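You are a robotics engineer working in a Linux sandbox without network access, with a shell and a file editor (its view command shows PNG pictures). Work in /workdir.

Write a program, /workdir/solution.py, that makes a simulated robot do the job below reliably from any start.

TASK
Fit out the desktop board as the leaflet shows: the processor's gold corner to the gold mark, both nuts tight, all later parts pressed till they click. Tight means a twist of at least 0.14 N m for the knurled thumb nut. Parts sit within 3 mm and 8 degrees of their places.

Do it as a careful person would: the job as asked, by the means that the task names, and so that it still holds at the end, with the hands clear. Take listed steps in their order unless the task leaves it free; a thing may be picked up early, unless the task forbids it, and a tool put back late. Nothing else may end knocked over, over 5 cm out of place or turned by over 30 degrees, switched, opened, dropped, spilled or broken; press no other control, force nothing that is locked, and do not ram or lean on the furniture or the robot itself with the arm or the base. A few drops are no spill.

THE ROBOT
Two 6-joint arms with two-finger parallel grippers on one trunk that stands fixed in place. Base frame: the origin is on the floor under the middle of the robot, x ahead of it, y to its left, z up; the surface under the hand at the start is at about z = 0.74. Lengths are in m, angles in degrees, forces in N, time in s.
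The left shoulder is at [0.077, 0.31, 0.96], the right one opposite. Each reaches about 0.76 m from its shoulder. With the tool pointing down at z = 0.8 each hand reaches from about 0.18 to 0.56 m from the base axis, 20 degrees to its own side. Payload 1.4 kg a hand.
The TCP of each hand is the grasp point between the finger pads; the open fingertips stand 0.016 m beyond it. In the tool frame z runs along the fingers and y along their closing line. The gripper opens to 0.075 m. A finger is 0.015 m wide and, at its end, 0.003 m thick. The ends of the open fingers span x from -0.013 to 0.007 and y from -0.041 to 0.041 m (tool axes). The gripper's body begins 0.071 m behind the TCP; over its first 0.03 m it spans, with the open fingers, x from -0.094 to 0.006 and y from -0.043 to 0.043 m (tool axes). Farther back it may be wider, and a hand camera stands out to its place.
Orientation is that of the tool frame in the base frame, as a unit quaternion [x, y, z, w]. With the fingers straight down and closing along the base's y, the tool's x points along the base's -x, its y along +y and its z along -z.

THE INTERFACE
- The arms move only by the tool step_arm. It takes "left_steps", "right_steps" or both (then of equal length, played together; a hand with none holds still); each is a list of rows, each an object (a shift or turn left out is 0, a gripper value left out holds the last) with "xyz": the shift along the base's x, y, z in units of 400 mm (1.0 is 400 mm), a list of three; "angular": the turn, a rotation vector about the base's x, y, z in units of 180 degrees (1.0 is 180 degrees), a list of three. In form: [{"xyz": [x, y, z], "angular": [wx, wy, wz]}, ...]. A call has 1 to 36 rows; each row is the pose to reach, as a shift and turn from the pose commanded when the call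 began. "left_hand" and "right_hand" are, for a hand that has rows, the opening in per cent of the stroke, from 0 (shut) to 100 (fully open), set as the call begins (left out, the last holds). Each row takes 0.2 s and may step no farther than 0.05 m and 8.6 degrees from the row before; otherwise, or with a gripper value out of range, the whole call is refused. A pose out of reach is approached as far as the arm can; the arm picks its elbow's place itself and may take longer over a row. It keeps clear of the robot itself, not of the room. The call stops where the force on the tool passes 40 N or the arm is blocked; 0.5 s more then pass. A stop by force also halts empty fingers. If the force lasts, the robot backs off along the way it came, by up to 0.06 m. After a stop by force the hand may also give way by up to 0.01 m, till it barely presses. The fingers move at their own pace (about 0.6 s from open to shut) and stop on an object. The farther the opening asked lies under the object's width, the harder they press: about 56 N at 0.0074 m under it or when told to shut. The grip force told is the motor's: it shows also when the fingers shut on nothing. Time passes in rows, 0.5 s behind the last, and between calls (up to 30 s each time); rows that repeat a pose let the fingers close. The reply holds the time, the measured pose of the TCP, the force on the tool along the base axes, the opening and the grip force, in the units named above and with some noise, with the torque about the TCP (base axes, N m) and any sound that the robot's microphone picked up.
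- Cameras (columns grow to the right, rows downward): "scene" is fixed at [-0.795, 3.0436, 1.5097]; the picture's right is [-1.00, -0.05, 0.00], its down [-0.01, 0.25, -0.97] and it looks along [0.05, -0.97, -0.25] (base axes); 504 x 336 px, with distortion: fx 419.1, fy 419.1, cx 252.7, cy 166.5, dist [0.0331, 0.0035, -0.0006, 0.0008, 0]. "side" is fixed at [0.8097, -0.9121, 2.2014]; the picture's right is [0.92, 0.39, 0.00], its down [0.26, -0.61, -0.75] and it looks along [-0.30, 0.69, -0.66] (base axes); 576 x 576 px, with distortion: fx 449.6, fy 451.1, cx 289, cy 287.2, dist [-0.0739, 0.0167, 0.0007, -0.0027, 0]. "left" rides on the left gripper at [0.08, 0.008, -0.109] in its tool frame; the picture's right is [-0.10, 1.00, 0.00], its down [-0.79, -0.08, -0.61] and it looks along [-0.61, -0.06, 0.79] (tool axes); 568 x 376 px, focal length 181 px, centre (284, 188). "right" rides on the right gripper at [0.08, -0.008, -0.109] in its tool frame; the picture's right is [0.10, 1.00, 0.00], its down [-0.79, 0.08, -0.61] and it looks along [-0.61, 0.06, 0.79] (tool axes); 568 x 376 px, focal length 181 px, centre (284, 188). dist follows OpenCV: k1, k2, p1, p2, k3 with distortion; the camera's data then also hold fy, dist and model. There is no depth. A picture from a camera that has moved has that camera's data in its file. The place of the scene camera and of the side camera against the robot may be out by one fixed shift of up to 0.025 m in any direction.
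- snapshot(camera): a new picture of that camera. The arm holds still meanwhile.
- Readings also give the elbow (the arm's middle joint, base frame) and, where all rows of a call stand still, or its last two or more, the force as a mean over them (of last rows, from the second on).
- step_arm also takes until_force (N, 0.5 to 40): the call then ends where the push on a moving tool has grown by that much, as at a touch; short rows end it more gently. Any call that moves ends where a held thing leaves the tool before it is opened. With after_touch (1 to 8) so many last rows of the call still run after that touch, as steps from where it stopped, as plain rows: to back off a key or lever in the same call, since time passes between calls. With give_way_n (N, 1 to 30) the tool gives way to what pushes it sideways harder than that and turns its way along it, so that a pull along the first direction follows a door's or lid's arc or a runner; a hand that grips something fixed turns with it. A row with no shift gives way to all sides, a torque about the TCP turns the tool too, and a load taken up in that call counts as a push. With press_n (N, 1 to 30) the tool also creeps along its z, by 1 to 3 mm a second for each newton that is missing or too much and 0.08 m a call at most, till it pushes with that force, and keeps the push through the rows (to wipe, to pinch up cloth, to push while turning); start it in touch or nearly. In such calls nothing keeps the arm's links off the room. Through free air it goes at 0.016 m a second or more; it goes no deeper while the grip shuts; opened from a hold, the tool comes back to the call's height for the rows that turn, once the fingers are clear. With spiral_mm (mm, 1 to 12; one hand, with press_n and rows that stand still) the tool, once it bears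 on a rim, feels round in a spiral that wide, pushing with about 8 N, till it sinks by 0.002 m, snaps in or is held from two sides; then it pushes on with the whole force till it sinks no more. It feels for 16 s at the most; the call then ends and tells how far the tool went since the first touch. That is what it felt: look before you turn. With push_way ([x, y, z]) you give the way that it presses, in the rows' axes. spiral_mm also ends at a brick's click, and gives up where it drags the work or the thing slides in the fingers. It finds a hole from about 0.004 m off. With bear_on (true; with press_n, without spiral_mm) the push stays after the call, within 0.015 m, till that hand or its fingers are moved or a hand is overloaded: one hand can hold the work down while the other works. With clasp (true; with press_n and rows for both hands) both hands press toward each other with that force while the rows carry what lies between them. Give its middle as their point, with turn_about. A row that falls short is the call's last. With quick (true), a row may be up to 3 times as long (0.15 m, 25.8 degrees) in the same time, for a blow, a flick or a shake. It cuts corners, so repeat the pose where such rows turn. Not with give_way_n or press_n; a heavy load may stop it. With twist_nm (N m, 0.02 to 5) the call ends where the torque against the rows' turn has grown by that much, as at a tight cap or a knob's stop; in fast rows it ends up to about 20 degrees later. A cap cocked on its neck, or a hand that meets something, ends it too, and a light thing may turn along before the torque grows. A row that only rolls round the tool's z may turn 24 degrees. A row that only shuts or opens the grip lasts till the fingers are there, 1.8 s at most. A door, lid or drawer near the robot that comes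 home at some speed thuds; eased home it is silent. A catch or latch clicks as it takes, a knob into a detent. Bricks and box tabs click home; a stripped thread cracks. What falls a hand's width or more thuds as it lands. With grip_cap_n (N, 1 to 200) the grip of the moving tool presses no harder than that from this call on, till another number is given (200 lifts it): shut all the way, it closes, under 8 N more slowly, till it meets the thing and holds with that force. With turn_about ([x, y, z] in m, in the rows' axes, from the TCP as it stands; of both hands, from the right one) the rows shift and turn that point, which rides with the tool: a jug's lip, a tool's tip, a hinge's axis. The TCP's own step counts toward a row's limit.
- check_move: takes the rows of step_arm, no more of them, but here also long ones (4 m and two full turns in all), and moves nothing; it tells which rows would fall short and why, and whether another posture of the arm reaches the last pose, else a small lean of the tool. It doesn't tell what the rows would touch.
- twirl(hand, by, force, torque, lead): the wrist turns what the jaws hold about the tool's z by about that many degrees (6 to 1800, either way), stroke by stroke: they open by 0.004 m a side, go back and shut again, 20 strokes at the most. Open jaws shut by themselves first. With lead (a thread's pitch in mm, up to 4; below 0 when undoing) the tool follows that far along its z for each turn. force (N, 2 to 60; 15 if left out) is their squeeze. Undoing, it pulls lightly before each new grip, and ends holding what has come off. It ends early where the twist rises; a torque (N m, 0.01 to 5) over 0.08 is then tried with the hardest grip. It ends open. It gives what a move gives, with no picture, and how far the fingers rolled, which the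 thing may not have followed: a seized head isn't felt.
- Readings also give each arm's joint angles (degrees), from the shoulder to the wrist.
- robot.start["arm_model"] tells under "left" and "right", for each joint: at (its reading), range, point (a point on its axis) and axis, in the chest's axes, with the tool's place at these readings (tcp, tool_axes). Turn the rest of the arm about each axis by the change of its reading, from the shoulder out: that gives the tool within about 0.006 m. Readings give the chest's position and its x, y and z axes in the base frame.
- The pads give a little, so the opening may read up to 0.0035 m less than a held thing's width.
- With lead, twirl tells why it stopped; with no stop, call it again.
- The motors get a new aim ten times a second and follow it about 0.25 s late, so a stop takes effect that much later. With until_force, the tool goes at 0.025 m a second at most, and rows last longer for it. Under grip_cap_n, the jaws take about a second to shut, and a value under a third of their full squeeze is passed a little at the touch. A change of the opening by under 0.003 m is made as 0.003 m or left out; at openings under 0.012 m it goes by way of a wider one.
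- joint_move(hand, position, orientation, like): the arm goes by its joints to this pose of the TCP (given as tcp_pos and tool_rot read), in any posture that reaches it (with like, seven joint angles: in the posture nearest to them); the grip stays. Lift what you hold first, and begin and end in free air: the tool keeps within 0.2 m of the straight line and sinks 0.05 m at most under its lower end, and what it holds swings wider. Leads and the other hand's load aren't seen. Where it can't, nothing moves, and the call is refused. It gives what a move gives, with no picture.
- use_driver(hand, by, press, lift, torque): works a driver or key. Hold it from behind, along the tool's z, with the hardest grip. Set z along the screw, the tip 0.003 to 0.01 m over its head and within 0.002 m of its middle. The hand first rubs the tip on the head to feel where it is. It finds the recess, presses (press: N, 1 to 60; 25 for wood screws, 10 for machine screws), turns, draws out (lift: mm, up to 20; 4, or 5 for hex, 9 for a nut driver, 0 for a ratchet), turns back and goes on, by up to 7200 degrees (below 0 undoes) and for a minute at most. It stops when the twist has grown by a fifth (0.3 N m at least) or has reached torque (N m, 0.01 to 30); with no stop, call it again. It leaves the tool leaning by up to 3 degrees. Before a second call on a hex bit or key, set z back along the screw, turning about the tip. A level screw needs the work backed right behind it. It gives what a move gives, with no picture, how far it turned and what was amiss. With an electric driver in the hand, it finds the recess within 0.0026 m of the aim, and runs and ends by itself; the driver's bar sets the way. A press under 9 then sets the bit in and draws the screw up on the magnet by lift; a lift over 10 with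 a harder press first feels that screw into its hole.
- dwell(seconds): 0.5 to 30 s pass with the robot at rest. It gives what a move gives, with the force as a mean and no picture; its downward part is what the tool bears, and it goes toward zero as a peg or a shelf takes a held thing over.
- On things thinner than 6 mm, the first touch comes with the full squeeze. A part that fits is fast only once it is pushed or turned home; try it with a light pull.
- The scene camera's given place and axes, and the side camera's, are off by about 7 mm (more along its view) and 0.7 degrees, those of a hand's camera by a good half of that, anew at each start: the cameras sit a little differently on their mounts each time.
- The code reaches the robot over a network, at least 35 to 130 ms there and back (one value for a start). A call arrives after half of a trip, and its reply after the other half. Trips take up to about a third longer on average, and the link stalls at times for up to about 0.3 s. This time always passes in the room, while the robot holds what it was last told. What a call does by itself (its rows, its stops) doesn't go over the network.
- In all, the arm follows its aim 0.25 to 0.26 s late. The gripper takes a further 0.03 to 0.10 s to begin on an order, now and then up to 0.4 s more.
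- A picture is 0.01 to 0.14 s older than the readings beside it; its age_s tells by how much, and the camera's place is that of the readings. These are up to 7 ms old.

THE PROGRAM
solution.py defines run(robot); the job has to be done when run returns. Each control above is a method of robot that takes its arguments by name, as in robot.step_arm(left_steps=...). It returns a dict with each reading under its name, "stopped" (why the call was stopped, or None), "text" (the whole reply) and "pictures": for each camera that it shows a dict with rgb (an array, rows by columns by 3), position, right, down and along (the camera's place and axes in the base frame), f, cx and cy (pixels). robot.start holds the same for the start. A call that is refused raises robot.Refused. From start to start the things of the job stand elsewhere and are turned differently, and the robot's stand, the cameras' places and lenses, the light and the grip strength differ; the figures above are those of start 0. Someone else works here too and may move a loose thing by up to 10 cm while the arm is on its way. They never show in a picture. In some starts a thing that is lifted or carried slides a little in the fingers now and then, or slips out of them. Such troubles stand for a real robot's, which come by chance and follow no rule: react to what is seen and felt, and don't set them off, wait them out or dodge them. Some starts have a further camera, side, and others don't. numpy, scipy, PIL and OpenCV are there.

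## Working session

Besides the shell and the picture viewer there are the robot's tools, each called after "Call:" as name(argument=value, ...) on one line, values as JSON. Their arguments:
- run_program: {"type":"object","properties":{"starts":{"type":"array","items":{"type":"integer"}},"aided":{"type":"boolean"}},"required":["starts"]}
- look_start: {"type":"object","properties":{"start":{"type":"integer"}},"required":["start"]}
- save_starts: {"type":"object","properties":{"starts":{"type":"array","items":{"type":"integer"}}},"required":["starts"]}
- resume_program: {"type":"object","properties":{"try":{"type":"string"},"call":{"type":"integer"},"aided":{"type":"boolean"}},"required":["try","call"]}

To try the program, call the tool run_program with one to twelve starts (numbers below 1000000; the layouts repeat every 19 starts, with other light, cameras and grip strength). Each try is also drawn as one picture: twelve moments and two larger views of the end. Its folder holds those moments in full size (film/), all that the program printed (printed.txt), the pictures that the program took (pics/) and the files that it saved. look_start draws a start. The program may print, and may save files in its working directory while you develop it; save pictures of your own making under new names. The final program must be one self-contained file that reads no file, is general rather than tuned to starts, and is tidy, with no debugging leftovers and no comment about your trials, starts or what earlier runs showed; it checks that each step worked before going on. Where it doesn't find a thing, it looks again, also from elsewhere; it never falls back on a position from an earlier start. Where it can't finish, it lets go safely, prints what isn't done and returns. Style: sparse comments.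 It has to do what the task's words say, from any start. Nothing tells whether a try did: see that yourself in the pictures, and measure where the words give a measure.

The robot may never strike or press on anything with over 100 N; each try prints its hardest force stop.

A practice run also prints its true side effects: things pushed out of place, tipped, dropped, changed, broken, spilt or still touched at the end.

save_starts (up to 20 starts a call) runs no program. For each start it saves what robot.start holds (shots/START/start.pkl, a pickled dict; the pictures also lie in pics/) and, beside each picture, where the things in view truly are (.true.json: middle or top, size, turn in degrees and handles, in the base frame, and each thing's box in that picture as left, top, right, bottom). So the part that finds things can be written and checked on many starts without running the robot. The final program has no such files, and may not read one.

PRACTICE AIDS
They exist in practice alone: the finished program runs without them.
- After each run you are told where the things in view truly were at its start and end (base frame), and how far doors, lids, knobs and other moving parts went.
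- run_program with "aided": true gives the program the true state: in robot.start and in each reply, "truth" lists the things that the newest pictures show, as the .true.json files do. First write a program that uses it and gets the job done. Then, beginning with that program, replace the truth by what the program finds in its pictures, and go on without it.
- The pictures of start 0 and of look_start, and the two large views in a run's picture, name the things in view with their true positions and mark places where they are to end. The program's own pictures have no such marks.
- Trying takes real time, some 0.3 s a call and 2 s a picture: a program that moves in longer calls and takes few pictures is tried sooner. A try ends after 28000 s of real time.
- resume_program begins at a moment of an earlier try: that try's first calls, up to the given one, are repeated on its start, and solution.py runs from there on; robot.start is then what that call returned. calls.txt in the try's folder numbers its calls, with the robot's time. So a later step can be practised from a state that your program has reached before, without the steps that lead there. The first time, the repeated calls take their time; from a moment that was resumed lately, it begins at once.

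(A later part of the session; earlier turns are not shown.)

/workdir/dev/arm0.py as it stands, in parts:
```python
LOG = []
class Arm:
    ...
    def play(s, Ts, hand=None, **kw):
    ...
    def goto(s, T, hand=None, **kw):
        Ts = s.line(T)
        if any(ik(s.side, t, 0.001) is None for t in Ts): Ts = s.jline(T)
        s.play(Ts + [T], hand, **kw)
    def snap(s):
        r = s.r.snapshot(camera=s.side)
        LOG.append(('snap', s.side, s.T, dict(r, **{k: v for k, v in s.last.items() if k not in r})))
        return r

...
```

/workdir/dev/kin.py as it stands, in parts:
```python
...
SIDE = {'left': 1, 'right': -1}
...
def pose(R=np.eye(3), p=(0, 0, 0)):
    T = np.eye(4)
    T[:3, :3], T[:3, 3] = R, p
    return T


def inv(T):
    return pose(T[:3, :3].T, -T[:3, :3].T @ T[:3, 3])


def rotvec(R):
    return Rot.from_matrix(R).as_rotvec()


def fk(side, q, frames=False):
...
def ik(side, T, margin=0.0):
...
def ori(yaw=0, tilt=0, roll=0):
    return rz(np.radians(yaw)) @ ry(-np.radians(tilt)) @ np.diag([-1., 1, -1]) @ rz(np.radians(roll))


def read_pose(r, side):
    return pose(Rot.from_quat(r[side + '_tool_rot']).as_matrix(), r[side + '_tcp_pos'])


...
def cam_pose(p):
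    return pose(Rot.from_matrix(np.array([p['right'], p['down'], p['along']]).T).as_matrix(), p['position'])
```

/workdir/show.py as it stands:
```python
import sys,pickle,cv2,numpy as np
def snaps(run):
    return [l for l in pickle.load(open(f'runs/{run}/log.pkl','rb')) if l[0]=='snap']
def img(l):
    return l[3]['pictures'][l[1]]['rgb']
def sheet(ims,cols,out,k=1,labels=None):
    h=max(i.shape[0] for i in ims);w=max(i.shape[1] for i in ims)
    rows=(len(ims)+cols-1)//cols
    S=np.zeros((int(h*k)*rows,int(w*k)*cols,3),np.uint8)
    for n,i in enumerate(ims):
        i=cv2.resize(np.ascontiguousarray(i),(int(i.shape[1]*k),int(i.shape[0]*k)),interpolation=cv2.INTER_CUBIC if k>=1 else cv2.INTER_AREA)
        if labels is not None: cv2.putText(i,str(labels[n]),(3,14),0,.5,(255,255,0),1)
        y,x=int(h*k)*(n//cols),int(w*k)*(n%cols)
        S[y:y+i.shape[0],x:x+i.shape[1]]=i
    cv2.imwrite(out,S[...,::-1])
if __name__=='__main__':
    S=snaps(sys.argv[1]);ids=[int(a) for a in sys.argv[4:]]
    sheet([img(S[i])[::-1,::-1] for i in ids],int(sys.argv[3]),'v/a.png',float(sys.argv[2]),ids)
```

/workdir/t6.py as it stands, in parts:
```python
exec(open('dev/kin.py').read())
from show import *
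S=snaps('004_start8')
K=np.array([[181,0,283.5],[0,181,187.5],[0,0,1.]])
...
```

View /workdir/v/a.png

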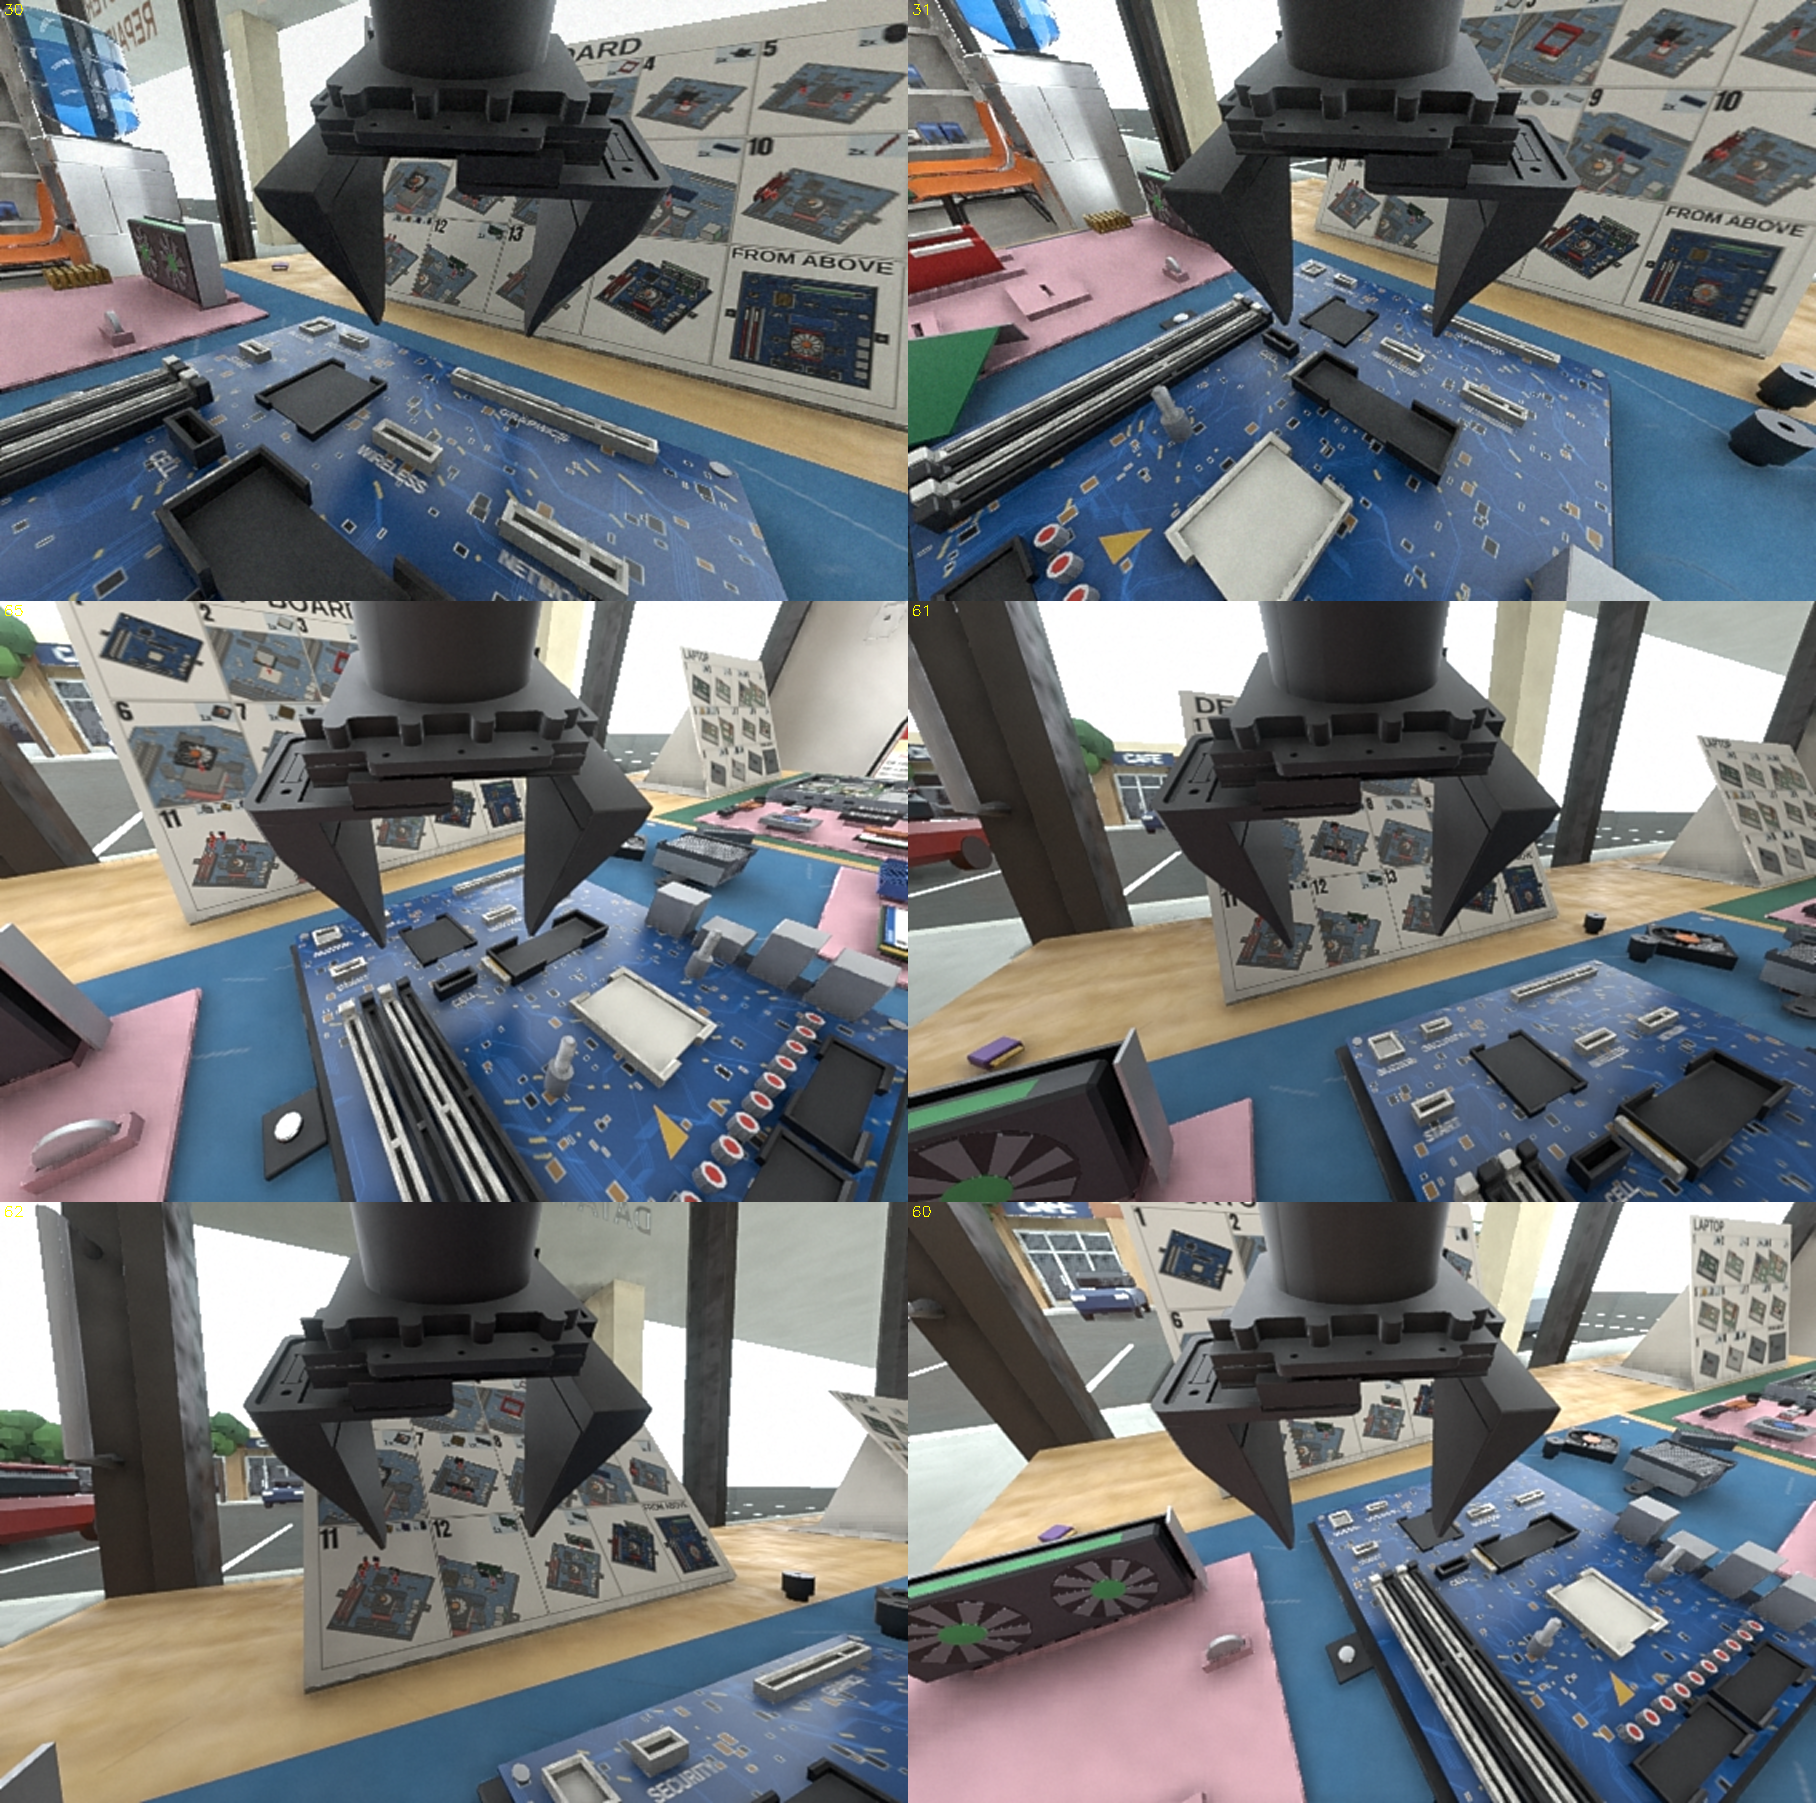

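```bash
cd /workdir && cat > sfm.py <<'E'
exec(open('dev/kin.py').read())
from show import *
import scipy.sparse as sp, scipy.sparse.linalg as spl, sys
np.set_printoptions(precision=3,suppress=True,linewidth=170)
F,CX,CY=181.,283.5,187.5
K=np.array([[F,0,CX],[0,F,CY],[0,0,1.]])
GM=np.full((376,568),255,np.uint8);cv2.fillPoly(GM,[np.array([[228,158],[250,158],[250,250],[320,250],[320,158],[342,158],[428,255],[400,375],[170,375],[142,255]])],0)
def proj(C,P):
    c=(P-C[:3,3])@C[:3,:3];return c[...,:2]/c[...,2:]*F+[CX,CY]
def hit(C,uv,z):
    r=np.c_[(np.atleast_2d(uv)-[CX,CY])/F,np.ones(len(np.atleast_2d(uv)))]@C[:3,:3].T
    return C[:3,3]+r*((z-C[2,3])/r[:,2])[:,None]
def planeH(C,x0,y0,s,z):
    # ortho pixel (u,v) -> world (x0-v/s, y0-u/s)
    return K@C[:3,:3].T@np.c_[[0,-1/s,0],[-1/s,0,0],np.array([x0,y0,z])-C[:3,3]]
def ortho(im,C,x0,y0,s,z,W,H,mask=GM):
    Hm=planeH(C,x0,y0,s,z)
    o=cv2.warpPerspective(im,Hm,(W,H),flags=cv2.INTER_CUBIC|cv2.WARP_INVERSE_MAP)
    m=cv2.warpPerspective(mask,Hm,(W,H),flags=cv2.INTER_NEAREST|cv2.WARP_INVERSE_MAP)
    X,Y=np.meshgrid(np.arange(W),np.arange(H));d=Hm[2,0]*X+Hm[2,1]*Y+Hm[2,2]
    m[d<0.01]=0
    J=np.abs(np.linalg.det(Hm)/np.maximum(d,.01)**3)*s*s*1e-6   # px^2 per mm^2
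    return o,m,J,Hm
def ba(C,C0,P,obs,iters=8,sp_=0.01,sr=0.06,sig=0.5):
    ci,pi,uv=obs;nc,n=len(C),len(ci)
    for it in range(iters):
        R=C[ci,:3,:3];d=P[pi]-C[ci,:3,3];c=np.einsum('nji,nj->ni',R,d)
        r=c[:,:2]/c[:,2:]*F+[CX,CY]-uv
        D=np.zeros((n,2,3));D[:,0,0]=D[:,1,1]=F/c[:,2];D[:,:,2]=-F*c[:,:2]/c[:,2:]**2
        Jp=D@R.transpose(0,2,1);Jr=np.cross(Jp,d[:,None,:])
        e=np.linalg.norm(r,axis=1);sc=max(sig,4*0.5**it);w=1/np.sqrt(1+(e/sc)**2)/sig
        V=np.concatenate([-Jp,Jr,Jp],2)*w[:,None,None]
        cols=np.c_[6*ci[:,None]+np.arange(6),6*nc+3*pi[:,None]+np.arange(3)]
        J=sp.csr_matrix((V.ravel(),(np.repeat(np.arange(2*n),9),np.repeat(cols,2,0).ravel())),shape=(2*n,6*nc+3*len(P)))
        pw=np.r_[np.tile([1/sp_]*3+[1/sr]*3,nc),np.full(3*len(P),30.)]**2
        pr=np.r_[np.concatenate([np.r_[a[:3,3]-b[:3,3],rotvec(a[:3,:3]@b[:3,:3].T)] for a,b in zip(C,C0)]),np.zeros(3*len(P))]
        A=(J.T@J+sp.diags(pw)).tocsr();g=J.T@(r*w[:,None]).ravel()+pw*pr
        U=A[:6*nc,:6*nc].toarray();Wm=A[:6*nc,6*nc:];Vb=A[6*nc:,6*nc:].tobsr((3,3));Vi=sp.bsr_matrix((np.linalg.inv(Vb.data),Vb.indices,Vb.indptr)).tocsr()
        dc=np.linalg.solve(U-(Wm@Vi@Wm.T).toarray(),-(g[:6*nc]-Wm@(Vi@g[6*nc:])))
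        P=P+(Vi@(-g[6*nc:]-Wm.T@dc)).reshape(-1,3)
        C=np.array([pose(Rot.from_rotvec(x[3:]).as_matrix()@a[:3,:3],a[:3,3]+x[:3]) for a,x in zip(C,dc.reshape(-1,6))])
    print('ba',n,len(P),np.median(e),(e<1).mean())
    return C,P,e
def solve(run,ids=None):
    S=snaps(run)
    ids=ids or list(range(len(S)));S=[S[i] for i in ids]
    C0=np.array([cam_pose(l[3]['pictures'][l[1]]) for l in S]);C=C0.copy()
    sift=cv2.SIFT_create(2500,contrastThreshold=0.008);Fe=[]
    for l,c in zip(S,C0):
        o,m,J,Hm=ortho(cv2.cvtColor(img(l),cv2.COLOR_RGB2GRAY),c,c[0,3]+.3,c[1,3]+.3,1500,.745,900,700)
        m[J<0.1]=0;m=cv2.erode(m,np.ones((9,9)))
        k,d=sift.detectAndCompute(o,m);p=np.array([a.pt for a in k]);uv=cv2.perspectiveTransform(p[None],Hm)[0]
        Fe.append((uv,d,hit(c,uv,.745)))
    ci,pi,UV,P=[],[],[],[]
    for i in range(len(S)):
        for j in range(i):
            if np.linalg.norm(C0[i,:3,3]-C0[j,:3,3])>0.2: continue
            M=np.array([(a.queryIdx,a.trainIdx) for a,b in cv2.BFMatcher().knnMatch(Fe[i][1],Fe[j][1],k=2) if a.distance<.8*b.distance]).reshape(-1,2)
            M=M[np.linalg.norm(Fe[i][2][M[:,0]]-Fe[j][2][M[:,1]],axis=1)<.05]
            if len(M)<15: continue
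            G,inl=cv2.findHomography(Fe[i][2][M[:,0],:2]*1e3,Fe[j][2][M[:,1],:2]*1e3,cv2.RANSAC,4)
            if G is None or inl.sum()<15: continue
            M=M[inl.ravel()>0];M=M[np.random.permutation(len(M))[:60]]
            for a,b in M:
                ci+=[i,j];pi+=[len(P)]*2;UV+=[Fe[i][0][a],Fe[j][0][b]];P.append((Fe[i][2][a]+Fe[j][2][b])/2)
    obs=np.array(ci),np.array(pi),np.array(UV)
    C,P,e=ba(C,C0,np.array(P),obs,12)
    print(np.bincount(obs[0][e<.7],minlength=len(S)))
    return S,C0,C,P,obs,e
if __name__=='__main__':
    ids=list(range(9,34))+list(range(43,72))
    S,C0,C,P,obs,e=solve('004_start8',ids)
    pickle.dump((ids,C0,C,P,obs,e),open('sfm8.pkl','wb'))
    for i,a,b in zip(ids,C,C0): print(i,(a-b)[:3,3]*1e3,np.degrees(rotvec(b[:3,:3].T@a[:3,:3])))
E
time python3 sfm.py
```

```text
ba 19640 9820 0.09477673385248889 0.9706720977596741
[ 75 163 209 216 129 145 298 353 208  83 143 372 389 360 144 203 516 579 429 122  66 258 645 490 344 160 284 285 230 253 266 477 471 532 320 327 494 655 507 290 297 592
 698 553 286 146 381 617 569 189 576 524 618 330]
9 [ -3.207   1.861 -12.895] [ 2.62  -0.205  0.77 ]
10 [-2.008  3.33  -8.319] [ 3.024 -0.023  0.497]
11 [-0.737  3.863 -4.616] [2.515 0.046 0.391]
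12 [-0.017  4.454 -1.625] [2.513 0.05  0.366]
13 [-1.002  5.283 -0.099] [2.211 0.114 0.217]
14 [0.64  1.638 1.841] [2.307 0.006 0.474]
15 [1.508 1.234 0.838] [ 2.203 -0.028  0.601]
16 [ 1.534  1.227 -1.647] [ 2.295 -0.046  0.529]
17 [-1.293  0.812 -5.845] [ 2.844 -0.246  0.666]
18 [-2.717  0.146 -9.467] [ 2.709 -0.629  0.699]
19 [-1.618  1.266 -8.682] [ 2.523 -0.333  0.69 ]
20 [-0.656 -1.665 -6.111] [ 2.431 -0.481  0.724]
21 [ 2.148 -1.221 -2.224] [ 2.307 -0.204  0.73 ]
22 [ 3.242 -1.235  0.458] [2.168 0.005 0.736]
23 [ 2.125 -2.002  1.484] [1.718 0.07  0.642]
24 [ 3.991 -0.27   2.327] [ 1.546 -0.131  0.456]
25 [4.305 0.58  1.154] [1.739 0.025 0.437]
26 [ 2.288  0.155 -0.63 ] [ 2.263 -0.062  0.555]
27 [ 0.1   -0.374 -4.622] [ 2.497 -0.243  0.627]
28 [-1.012 -0.494 -9.716] [ 2.388 -0.316  0.66 ]
29 [ -0.004  -0.928 -11.489] [ 2.303 -0.171  0.772]
30 [ 1.141 -3.49  -7.805] [ 2.677 -0.615  0.757]
31 [ 3.074 -3.183 -3.455] [ 2.324 -0.368  0.773]
32 [ 5.689 -1.915  0.177] [ 1.927 -0.104  0.715]
33 [ 6.518 -1.581  2.067] [ 1.919 -0.142  0.696]
43 [-7.19  -3.519 -5.195] [-3.406  2.868 -3.275]
44 [ 4.037  1.476 -0.107] [-1.25   1.393 -2.11 ]
45 [ 6.034  3.505 -1.389] [-1.449  1.626 -1.872]
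46 [5.034 3.45  2.443] [-1.719  2.279 -1.739]
47 [2.847 3.548 4.123] [-2.174  2.499 -1.717]
48 [0.552 2.779 4.547] [-1.999  2.783 -1.948]
49 [1.777 1.128 1.761] [-2.091  2.351 -1.749]
50 [3.19  0.095 0.951] [-1.714  1.959 -1.753]
51 [1.996 0.04  0.015] [-1.442  1.394 -2.083]
52 [ 1.223 -0.667  0.096] [-0.888  1.108 -2.644]
53 [-4.971 -1.342 -2.086] [-1.796  1.744 -2.363]
54 [-1.17   2.122 -0.322] [-1.323  1.865 -2.256]
55 [-0.885  0.71  -0.046] [-1.522  2.527 -2.041]
56 [0.088 1.273 1.501] [-1.676  2.586 -2.007]
57 [-1.296  2.216  3.103] [-1.918  2.561 -2.092]
58 [-4.315  1.799  2.54 ] [-1.607  2.371 -2.084]
59 [-4.434 -1.378  0.215] [-1.764  2.278 -1.842]
60 [-5.422 -1.21   0.177] [-1.481  2.046 -1.94 ]
61 [-5.837 -1.452  0.298] [-1.347  1.8   -2.177]
62 [-7.794 -0.673 -0.421] [-1.143  1.341 -2.643]
63 [-10.44    1.235  -1.807] [-1.256  1.109 -2.932]
64 [-9.209  2.091 -1.956] [-1.223  2.03  -2.378]
65 [-7.177  1.411 -1.481] [-1.351  2.172 -2.241]
66 [-6.736  0.833 -1.575] [-1.479  2.42  -2.093]
67 [-6.913  1.803 -0.178] [-1.644  2.371 -2.12 ]
68 [-9.663 -1.067  0.014] [-2.026  2.255 -2.012]
69 [-9.786 -0.103 -0.727] [-1.361  2.037 -2.056]
70 [-11.14    0.191  -1.021] [-1.365  1.854 -2.264]
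71 [-12.663   0.875  -1.969] [-1.259  1.708 -2.559]
real	0m18.604s
user	0m29.210s
sys	0m1.541s
```

```bash
cd /workdir && python3 - <<'E'
s=open('sfm.py').read()
s=s.replace("""M=M[inl.ravel()>0];M=M[np.random.permutation(len(M))[:60]]
            for a,b in M:
                ci+=[i,j];pi+=[len(P)]*2;UV+=[Fe[i][0][a],Fe[j][0][b]];P.append((Fe[i][2][a]+Fe[j][2][b])/2)
""","""for a,b in M[inl.ravel()>0]: E.append((i*4000+a,j*4000+b))
    E=np.array(E);from scipy.sparse.csgraph import connected_components
    n,lab=connected_components(sp.coo_matrix((np.ones(len(E)),(E[:,0],E[:,1])),shape=(4000*len(S),)*2),directed=False)
    G={}
    for k in np.unique(E): G.setdefault(lab[k],[]).append(divmod(k,4000))
    for g in G.values():
        if len({a for a,b in g})<len(g): continue
        for a,b in g: ci.append(a);pi.append(len(P));UV.append(Fe[a][0][b])
        P.append(np.median([Fe[a][2][b] for a,b in g],0))
""").replace("ci,pi,UV,P=[],[],[],[]","ci,pi,UV,P,E=[],[],[],[],[]").replace("np.array(P),obs,12)","np.array(P),obs,25,sig=.3)").replace("    for i,a,b in zip(ids,C,C0): print","    #").replace(">0.2: continue",">0.3: continue")
open('sfm.py','w').write(s)
E
python3 sfm.py; cat > t7.py <<'E'
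from sfm import *
from scipy.optimize import least_squares
ids,C0,C,P,obs,e=pickle.load(open('sfm8.pkl','rb'))
S=snaps('004_start8');S=[S[i] for i in ids]
cnt=np.bincount(obs[0][e<.7])
MT={s:np.mean([inv(read_pose(l[3],s))@c for l,c in zip(S,C0) if l[1]==s],0) for s in SIDE}
for s in SIDE: MT[s][:3,:3]=Rot.from_matrix(MT[s][:3,:3]).as_matrix();print(MT[s][:3,3]*1e3,Rot.from_matrix(MT[s][:3,:3]).as_euler('ZXY',degrees=True),MT[s][:3,:3].round(5).tolist())
Q=[ik(l[1],c@inv(MT[l[1]])) for l,c in zip(S,C0)]
DQ=[np.degrees(ik(l[1],l[2])-q) for l,q in zip(S,Q)]
def grav(side,q):
    T,fr=fk(side,q,True)
    ms=[(1.4,(fr[1][0]+fr[2][0])/2),(1.,(fr[2][0]+fr[3][0])/2),(.45,fr[3][0]*.3+fr[4][0]*.7),(.4,(T@[-.044,0,-.15,1])[:3]),(.65,(T@[-.035,0,-.09,1])[:3])]
    return np.array([sum(a@np.cross(c-p,[0,0,-9.81*m]) for m,c in ms[max(0,j-1):]) for j,(p,a) in enumerate(fr)])
G=[grav(l[1],q) for l,q in zip(S,Q)]
def tw(x): return pose(Rot.from_rotvec(x[3:]).as_matrix(),x[:3])
def res(x,mode,show=False):
    out=[]
    for l,c,q,dq,g,n in zip(S,C,Q,DQ,G,cnt):
        y=x[7:].reshape(2,-1)[int(l[1]=='left')]
        d=y[:6]+y[6:12]*g*('c' in mode)+y[18:24]*np.clip(dq*4,-1,1)*('b' in mode)+y[24:30]*dq*('d' in mode)+y[36:42]*np.clip(g*10,-1,1)*('g' in mode)+y[42:48]*(q-np.mean(Q,0))*('s' in mode)
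        T=tw(y[30:36]*('B' in mode))@fk(l[1],q+d)@MT[l[1]]@tw(y[12:18])
        c=c.copy();c[:3,3]=(c[:3,3]-[.5,0,.74])*(1+x[6]);c=tw(x[:6])@c;c[:3,3]+=[.5,0,.74]
        out.append(np.r_[(c-T)[:3,3]*1e3,np.degrees(rotvec(c[:3,:3]@T[:3,:3].T))*4])
    if show: return np.array(out)
    return np.r_[np.ravel(out),x[:7]*5,x[7:]*10,x[7:].reshape(2,-1)[:,12:18].ravel()*50]
for mode in['','c','cb','cd','cbg','cbgs','cbgB']:
    r=least_squares(res,np.zeros(7+96),args=(mode,),loss='soft_l1',f_scale=.5,max_nfev=12);o=res(r.x,mode,True)
    print(mode,np.median(np.abs(o),0)*1.48*[1,1,1,.25,.25,.25])
    if mode in('cb','cbg'):
        print(r.x[:7]);print(np.degrees(r.x[7:].reshape(2,8,6))[:,[0,1,2,3,6]])
        if mode=='cb': pickle.dump(r.x,open('kin8.pkl','wb'))
E
time python3 t7.py
```

```text
ba 14731 5390 0.11866970624928065 0.9375466702871496
[ 55 121 134 147 108 105 183 281 139  69 109 239 280 245  82 128 368 502 292 105  51 196 427 335 215  86 142 156 149 183 164 278 387 386 207 215 401 457 329 196 168 418
 570 362 210 137 251 522 436 132 439 468 390 216]
[  80.057    8.402 -110.016] [ 95.582 -37.757  -0.031] [[-0.0976, -0.78687, -0.60936], [0.99523, -0.0769, -0.0601], [0.00043, -0.61231, 0.79062]]
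[  80.908   -7.356 -109.135] [ 84.404 -37.689   0.007] [[0.09759, -0.78757, -0.60845], [0.99523, 0.07716, 0.05974], [-0.0001, -0.61137, 0.79134]]
 [0.49  1.16  0.723 0.119 0.241 0.209]
c [1.058 2.194 1.359 0.248 0.341 0.251]
cb [1.336 1.097 1.166 0.266 0.331 0.359]
[-0.002 -0.01  -0.001 -0.     0.001 -0.005 -0.001]
[[[-0.515 -0.038  0.023  0.163 -0.059  0.254]
  [ 0.     0.057  0.19  -0.029  0.    -0.   ]
  [-0.33   0.127 -0.164  0.141 -0.197  0.217]
  [-0.151 -0.061  0.059  0.022  0.129  0.102]
  [ 0.     0.     0.    -0.     0.     0.   ]]

 [[ 0.335 -0.049 -0.145 -0.28   0.149 -1.035]
  [-0.     0.104 -0.512  0.179  0.    -0.   ]
  [-0.651 -0.2   -0.273 -0.322  0.751 -0.615]
  [-0.15  -0.013 -0.131 -0.066  0.086  0.338]
  [ 0.     0.     0.     0.     0.     0.   ]]]
cd [1.143 1.773 1.198 0.256 0.349 0.201]
cbg [1.132 1.204 1.134 0.282 0.258 0.335]
[-0.002 -0.01  -0.001 -0.     0.001 -0.005 -0.001]
[[[-0.513 -0.037  0.02   0.162 -0.06   0.255]
  [ 0.     0.061  0.185 -0.024  0.    -0.   ]
  [-0.329  0.135 -0.157  0.141 -0.199  0.217]
  [-0.15  -0.061  0.057  0.023  0.129  0.103]
  [ 0.    -0.037  0.02  -0.005  0.003 -0.   ]]

 [[ 0.33  -0.05  -0.141 -0.277  0.151 -1.026]
  [-0.     0.109 -0.506  0.165  0.    -0.   ]
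  [-0.653 -0.226 -0.276 -0.32   0.747 -0.607]
  [-0.145 -0.013 -0.128 -0.076  0.09   0.333]
  [ 0.    -0.05  -0.141  0.157  0.002 -0.001]]]
cbgs [0.819 0.805 1.125 0.292 0.301 0.219]
cbgB [0.8   0.786 0.661 0.211 0.215 0.314]
real	0m43.094s
user	0m48.023s
sys	0m0.087s
```

```bash
cd /workdir && python3 - <<'E'
s=open('t7.py').read()
s=s[:s.index("for mode in")]+'''
def fit(mode):
    x=np.zeros(103)
    for it in range(6):
        r=res(x,mode)
        if it<2: J=np.array([(res(x+1e-5*v,mode)-r)/1e-5 for v in np.eye(103)]).T
        w=np.ones(len(r))
        if it>1: w[:6*len(S)]=1/np.sqrt(1+(r[:6*len(S)]/.5)**2)
        x-=np.linalg.lstsq(J*w[:,None],r*w,rcond=None)[0]
    return x
if __name__=='__main__':
  for mode in['','c','cb','cd','cbg','cbgs','cbgB']:
    x=fit(mode);o=res(x,mode,True)
    print(mode,np.median(np.abs(o),0)*1.48*[1,1,1,.25,.25,.25])
    if mode in('cb','cbg'):
        print(x[:7]);print(np.degrees(x[7:].reshape(2,8,6))[:,[0,1,2,3,6]])
        if mode=='cb': pickle.dump(x,open('kin8.pkl','wb'))
'''
open('t7.py','w').write(s)
E
time python3 t7.py
```

```text
[  80.057    8.402 -110.016] [ 95.582 -37.757  -0.031] [[-0.0976, -0.78687, -0.60936], [0.99523, -0.0769, -0.0601], [0.00043, -0.61231, 0.79062]]
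[  80.908   -7.356 -109.135] [ 84.404 -37.689   0.007] [[0.09759, -0.78757, -0.60845], [0.99523, 0.07716, 0.05974], [-0.0001, -0.61137, 0.79134]]
 [0.389 1.046 0.722 0.109 0.243 0.179]
c [0.436 1.097 0.604 0.064 0.112 0.192]
cb [0.452 0.365 0.36  0.052 0.057 0.041]
[-0.006 -0.021  0.002 -0.008  0.002 -0.016 -0.008]
[[[-1.573  0.148  1.366  1.238 -0.492  0.138]
  [-0.     0.04  -0.255  0.838  0.062  0.011]
  [-0.169 -0.142 -0.419 -0.069 -0.032  0.01 ]
  [-0.161 -0.098 -0.014 -0.045  0.015 -0.059]
  [-0.     0.    -0.    -0.    -0.     0.   ]]

 [[-2.159  0.3    1.292 -2.553  0.237 -3.743]
  [ 0.     0.062 -0.37   0.705  0.092  0.   ]
  [ 0.139  0.242 -0.532 -0.207  0.114 -0.117]
  [-0.16  -0.078 -0.026 -0.043  0.102  0.005]
  [ 0.     0.     0.     0.     0.     0.   ]]]
cd [0.455 0.471 0.412 0.06  0.066 0.061]
cbg [0.399 0.371 0.358 0.049 0.056 0.041]
[-0.006 -0.021  0.    -0.008  0.002 -0.016 -0.008]
[[[-1.585  0.184  0.793  1.023 -0.503  0.133]
  [ 0.     0.034 -0.282  0.735  0.043  0.011]
  [-0.162 -0.143 -0.429 -0.077 -0.027  0.013]
  [-0.162 -0.095 -0.006 -0.058  0.002 -0.06 ]
  [-0.     0.184  0.793  0.098  0.43   0.107]]

 [[-2.165  0.281  0.668 -2.757  0.237 -3.743]
  [-0.     0.049 -0.362  0.679  0.084  0.002]
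  [ 0.142  0.227 -0.535 -0.213  0.114 -0.118]
  [-0.16  -0.079 -0.028 -0.048  0.083  0.005]
  [-0.     0.281  0.668  0.036  0.838  0.018]]]
cbgs [0.325 0.4   0.277 0.052 0.067 0.044]
cbgB [0.369 0.4   0.241 0.045 0.068 0.041]
real	0m13.003s
user	0m14.797s
sys	0m0.092s
```

```bash
cd /workdir
cat > t8.py <<'E'
from sfm import *
ids,C0,C,P,obs,e=pickle.load(open('sfm8.pkl','rb'))
x=pickle.load(open('kin8.pkl','rb'))
def tw(x): return pose(Rot.from_rotvec(x[3:]).as_matrix(),x[:3])
def gauge(T,s,o):
    global P
    for c in C:
        c[:3,3]=(c[:3,3]-o)*s;c[:]=T@c;c[:3,3]+=o
    P=((P-o)*s)@T[:3,:3].T+T[:3,3]+o
gauge(tw(x[:6]),1+x[6],np.array([.5,0,.74]))
n=np.bincount(obs[1][e<.4],minlength=len(P));good=n>=4
def fitp(m):
    A=np.c_[P[m,:2]-[.5,0],np.ones(m.sum())];z=P[m,2];c=np.r_[0,0,np.median(z)]
    for i in range(20):
        w=1/(1+((A@c-z)/max(.0002,.003*.7**i))**2);c=np.linalg.lstsq(A*w[:,None],z*w,rcond=None)[0]
    return c,m.sum()
b=good&(P[:,0]>.41)&(P[:,0]<.65)&(P[:,1]>-.17)&(P[:,1]<.06)
c,_=fitp(b);print(c,_)
gauge(pose(Rot.from_rotvec([-c[1],c[0],0]).as_matrix()),1,np.array([.5,0,.74]))
print(fitp(b)[0]*1e3)
h,ed=np.histogram(P[b,2],np.arange(.735,.775,.0005));print([(round(a*1e3,1),int(k)) for a,k in zip(ed,h) if k>3])
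h,ed=np.histogram(P[good&~b,2],np.arange(.735,.775,.0005));print([(round(a*1e3,1),int(k)) for a,k in zip(ed,h) if k>3])
pickle.dump((ids,C),open('poses8.pkl','wb'))
S=snaps('004_start8');S=[S[i] for i in ids]
def mosaic(S,C,x0,y0,s,z,W,H,pw=2):
    acc=np.zeros((H,W,3),np.float32);ws=np.zeros((H,W),np.float32)+1e-20
    X,Y=np.meshgrid(x0-np.arange(H)/s,y0-np.arange(W)/s,indexing='ij')
    for l,c in zip(S,C):
        o,m,J,_=ortho(img(l),c,x0,y0,s,z,W,H)
        cs=(c[2,3]-z)/np.sqrt((X-c[0,3])**2+(Y-c[1,3])**2+(c[2,3]-z)**2)
        w=(J*cs**6)**pw*(m>0);acc+=o*w[...,None];ws+=w
    return (acc/ws[...,None]).astype(np.uint8)
o=mosaic(S,C,.82,.45,1800,fitp(b)[0][2],1750,1000)
cv2.imwrite('v/a.png',o[...,::-1])
E
python3 t8.py
```

```text
[-0.012 -0.001  0.75 ] 365
[  0.001  -0.    750.358]
[(np.float64(749.5), 13), (np.float64(750.0), 218), (np.float64(750.5), 62), (np.float64(751.0), 18), (np.float64(751.5), 8), (np.float64(752.0), 5), (np.float64(753.0), 5), (np.float64(755.5), 4), (np.float64(756.0), 10), (np.float64(756.5), 5)]
[(np.float64(736.0), 14), (np.float64(736.5), 10), (np.float64(748.5), 5), (np.float64(749.5), 7), (np.float64(750.0), 46), (np.float64(750.5), 12), (np.float64(751.0), 7), (np.float64(751.5), 7), (np.float64(752.5), 4), (np.float64(753.0), 12)]
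```

View /workdir/v/a.png

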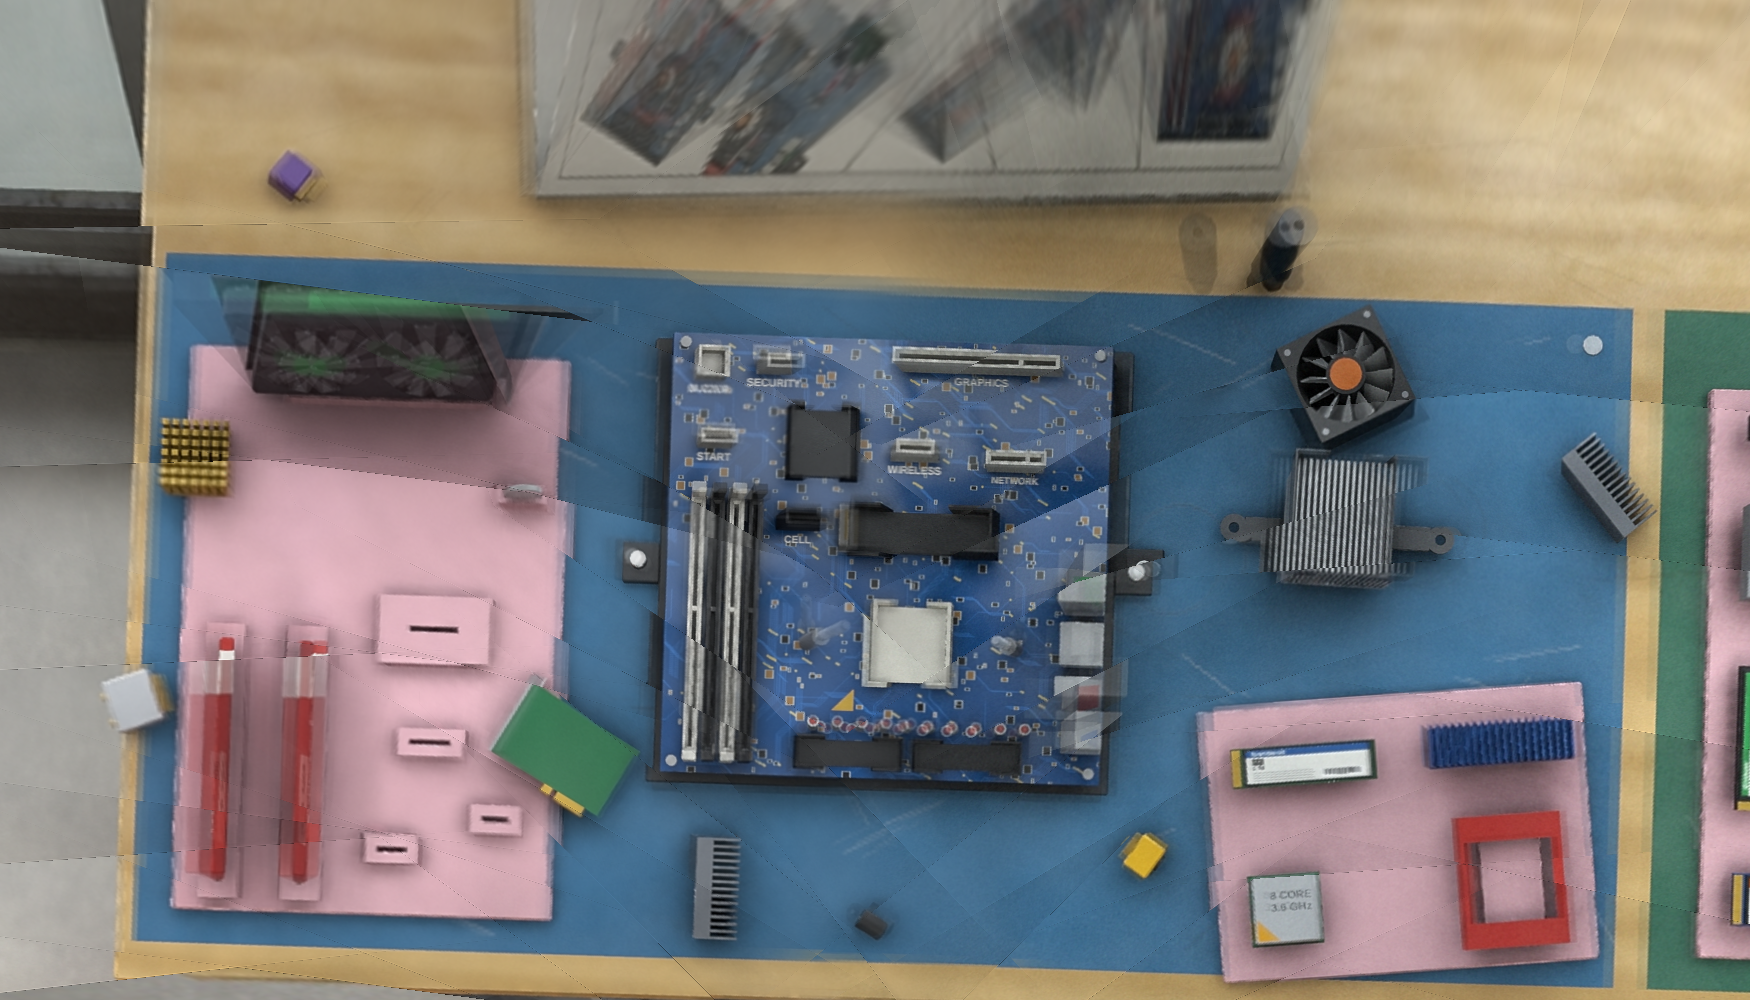

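```bash
cd /workdir && cat > dev/run2.py <<'E'

def run(robot):
    A = {s: Arm(robot, s) for s in SIDE}
    L, R = A['left'], A['right']
    L.goto(pose(ori(0, 0), (0.3, 0.3, 0.97)))
    R.goto(pose(ori(0, 0), (0.4, -0.05, 0.9)))
    L.goto(pose(ori(-90, 45), (0.36, 0.15, 1.03)))
    L.snap()
    L.goto(pose(ori(-90, 55), (0.33, 0.12, 1.06)))
    L.snap()
    L.goto(pose(ori(-90, 50), (0.38, 0.15, 1.0)))
    L.snap()
    for yaw in (45, 90, -45):
        R.goto(pose(ori(yaw, 0), (0.4, -0.08, 0.9)))
        L.snap()
    R.goto(pose(ori(-45, 0), (0.4, -0.08, 0.9)), hand=0); L.snap()
    R.goto(pose(ori(0, 0), (0.4, -0.05, 0.9)), hand=0); L.snap(); R.snap()
    for h in (20, 40, 60, 80, 100):
        R.goto(R.T, hand=h); R.snap()
    L.goto(pose(ori(0, 0), (0.3, 0.35, 0.97)))
    # friction
    for T in (pose(ori(0, 5), (0.46, -0.1, 0.84)), pose(ori(0, 35), (0.62, -0.15, 0.86))):
        R.goto(T)
        q0 = R.q.copy()
        amp = np.radians([0.8, 3.2, 3.2, 3.2, 1.2, 1.2]) * [1, 1, -1, 1, 1, 1]
        LOG.append(('mark', 'ramp'))
        for t in np.r_[np.linspace(0, 1, 9), np.linspace(1, -1, 25), np.linspace(-1, 1, 25)]:
            R.play([fk('right', q0 + amp * t)])
        LOG.append(('mark', 'dither'))
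        for k in range(6):
            q1 = q0 + np.radians(np.random.RandomState(k).uniform(-2, 2, 6))
            seq = [1, 1, -.85, -.85, .7, .7, -.55, -.55, .4, .4, -.25, -.25, 0, 0]
            R.play([fk('right', q1 + amp * t) for t in np.interp(np.arange(28) / 2, np.arange(14), seq)])
    pickle.dump(LOG, open('log.pkl', 'wb'))
E
cat dev/kin.py dev/arm0.py dev/run2.py > solution.py
```

```text
(no output)
```

Call:
run_program(starts=[8])

```text
start 8: the program ran to its end; ended at 215 s after 162 calls; force stops 0; side effects: none; picture: runs/005_start8/film.png
truly, at the start (base frame, m): desktop processor middle [0.324, -0.253, 0.756], turned -84.0 degrees; socket frame middle [0.344, -0.379, 0.757], turned -84.0 degrees; finned cooler middle [0.536, -0.275, 0.757], turned -92.0 degrees; knurled thumb nut middle [0.686, -0.194, 0.752], turned 50.0 degrees; knurled thumb nut middle [0.69, -0.238, 0.752], turned -10.0 degrees; cooler fan middle [0.623, -0.277, 0.747], turned 28.0 degrees; red memory stick middle [0.388, 0.341, 0.763], turned -90.0 degrees; red memory stick middle [0.388, 0.295, 0.763], turned -90.0 degrees; stick drive middle [0.405, -0.261, 0.755], turned -84.0 degrees; drive heat sink middle [0.42, -0.37, 0.758], turned -84.0 degrees; long heat sink middle [0.566, -0.425, 0.747], turned 40.0 degrees; long heat sink middle [0.326, 0.063, 0.747], turned -1.0 degrees; square heat sink middle [0.556, 0.361, 0.752], turned 0.0 degrees; twin fan video card middle [0.601, 0.261, 0.781], turned -90.0 degrees; fast network card middle [0.401, 0.151, 0.748], turned 60.0 degrees; wireless module middle [0.421, 0.391, 0.744], turned -159.0 degrees
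truly, at the end (base frame, m): desktop processor middle [0.324, -0.253, 0.756], turned -84.0 degrees; socket frame middle [0.344, -0.379, 0.757], turned -84.0 degrees; finned cooler middle [0.536, -0.275, 0.757], turned -92.0 degrees; knurled thumb nut middle [0.686, -0.194, 0.752], turned 50.0 degrees; knurled thumb nut middle [0.69, -0.238, 0.752], turned -10.0 degrees; cooler fan middle [0.623, -0.277, 0.747], turned 28.0 degrees; red memory stick middle [0.388, 0.341, 0.763], turned -90.0 degrees; red memory stick middle [0.388, 0.295, 0.763], turned -90.0 degrees; stick drive middle [0.405, -0.261, 0.755], turned -84.0 degrees; drive heat sink middle [0.42, -0.37, 0.758], turned -84.0 degrees; long heat sink middle [0.566, -0.425, 0.747], turned 40.0 degrees; long heat sink middle [0.326, 0.063, 0.747], turned -1.0 degrees; square heat sink middle [0.556, 0.361, 0.752], turned 0.0 degrees; twin fan video card middle [0.601, 0.261, 0.781], turned -90.0 degrees; fast network card middle [0.401, 0.151, 0.748], turned 60.0 degrees; wireless module middle [0.421, 0.391, 0.744], turned -159.0 degrees
```

```bash
cd /workdir; grep -c '!!' runs/005_start8/printed.txt; python3 show.py 005_start8 1 3 0 1 2 3 4 5 6 7 8
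```

```text
0
```

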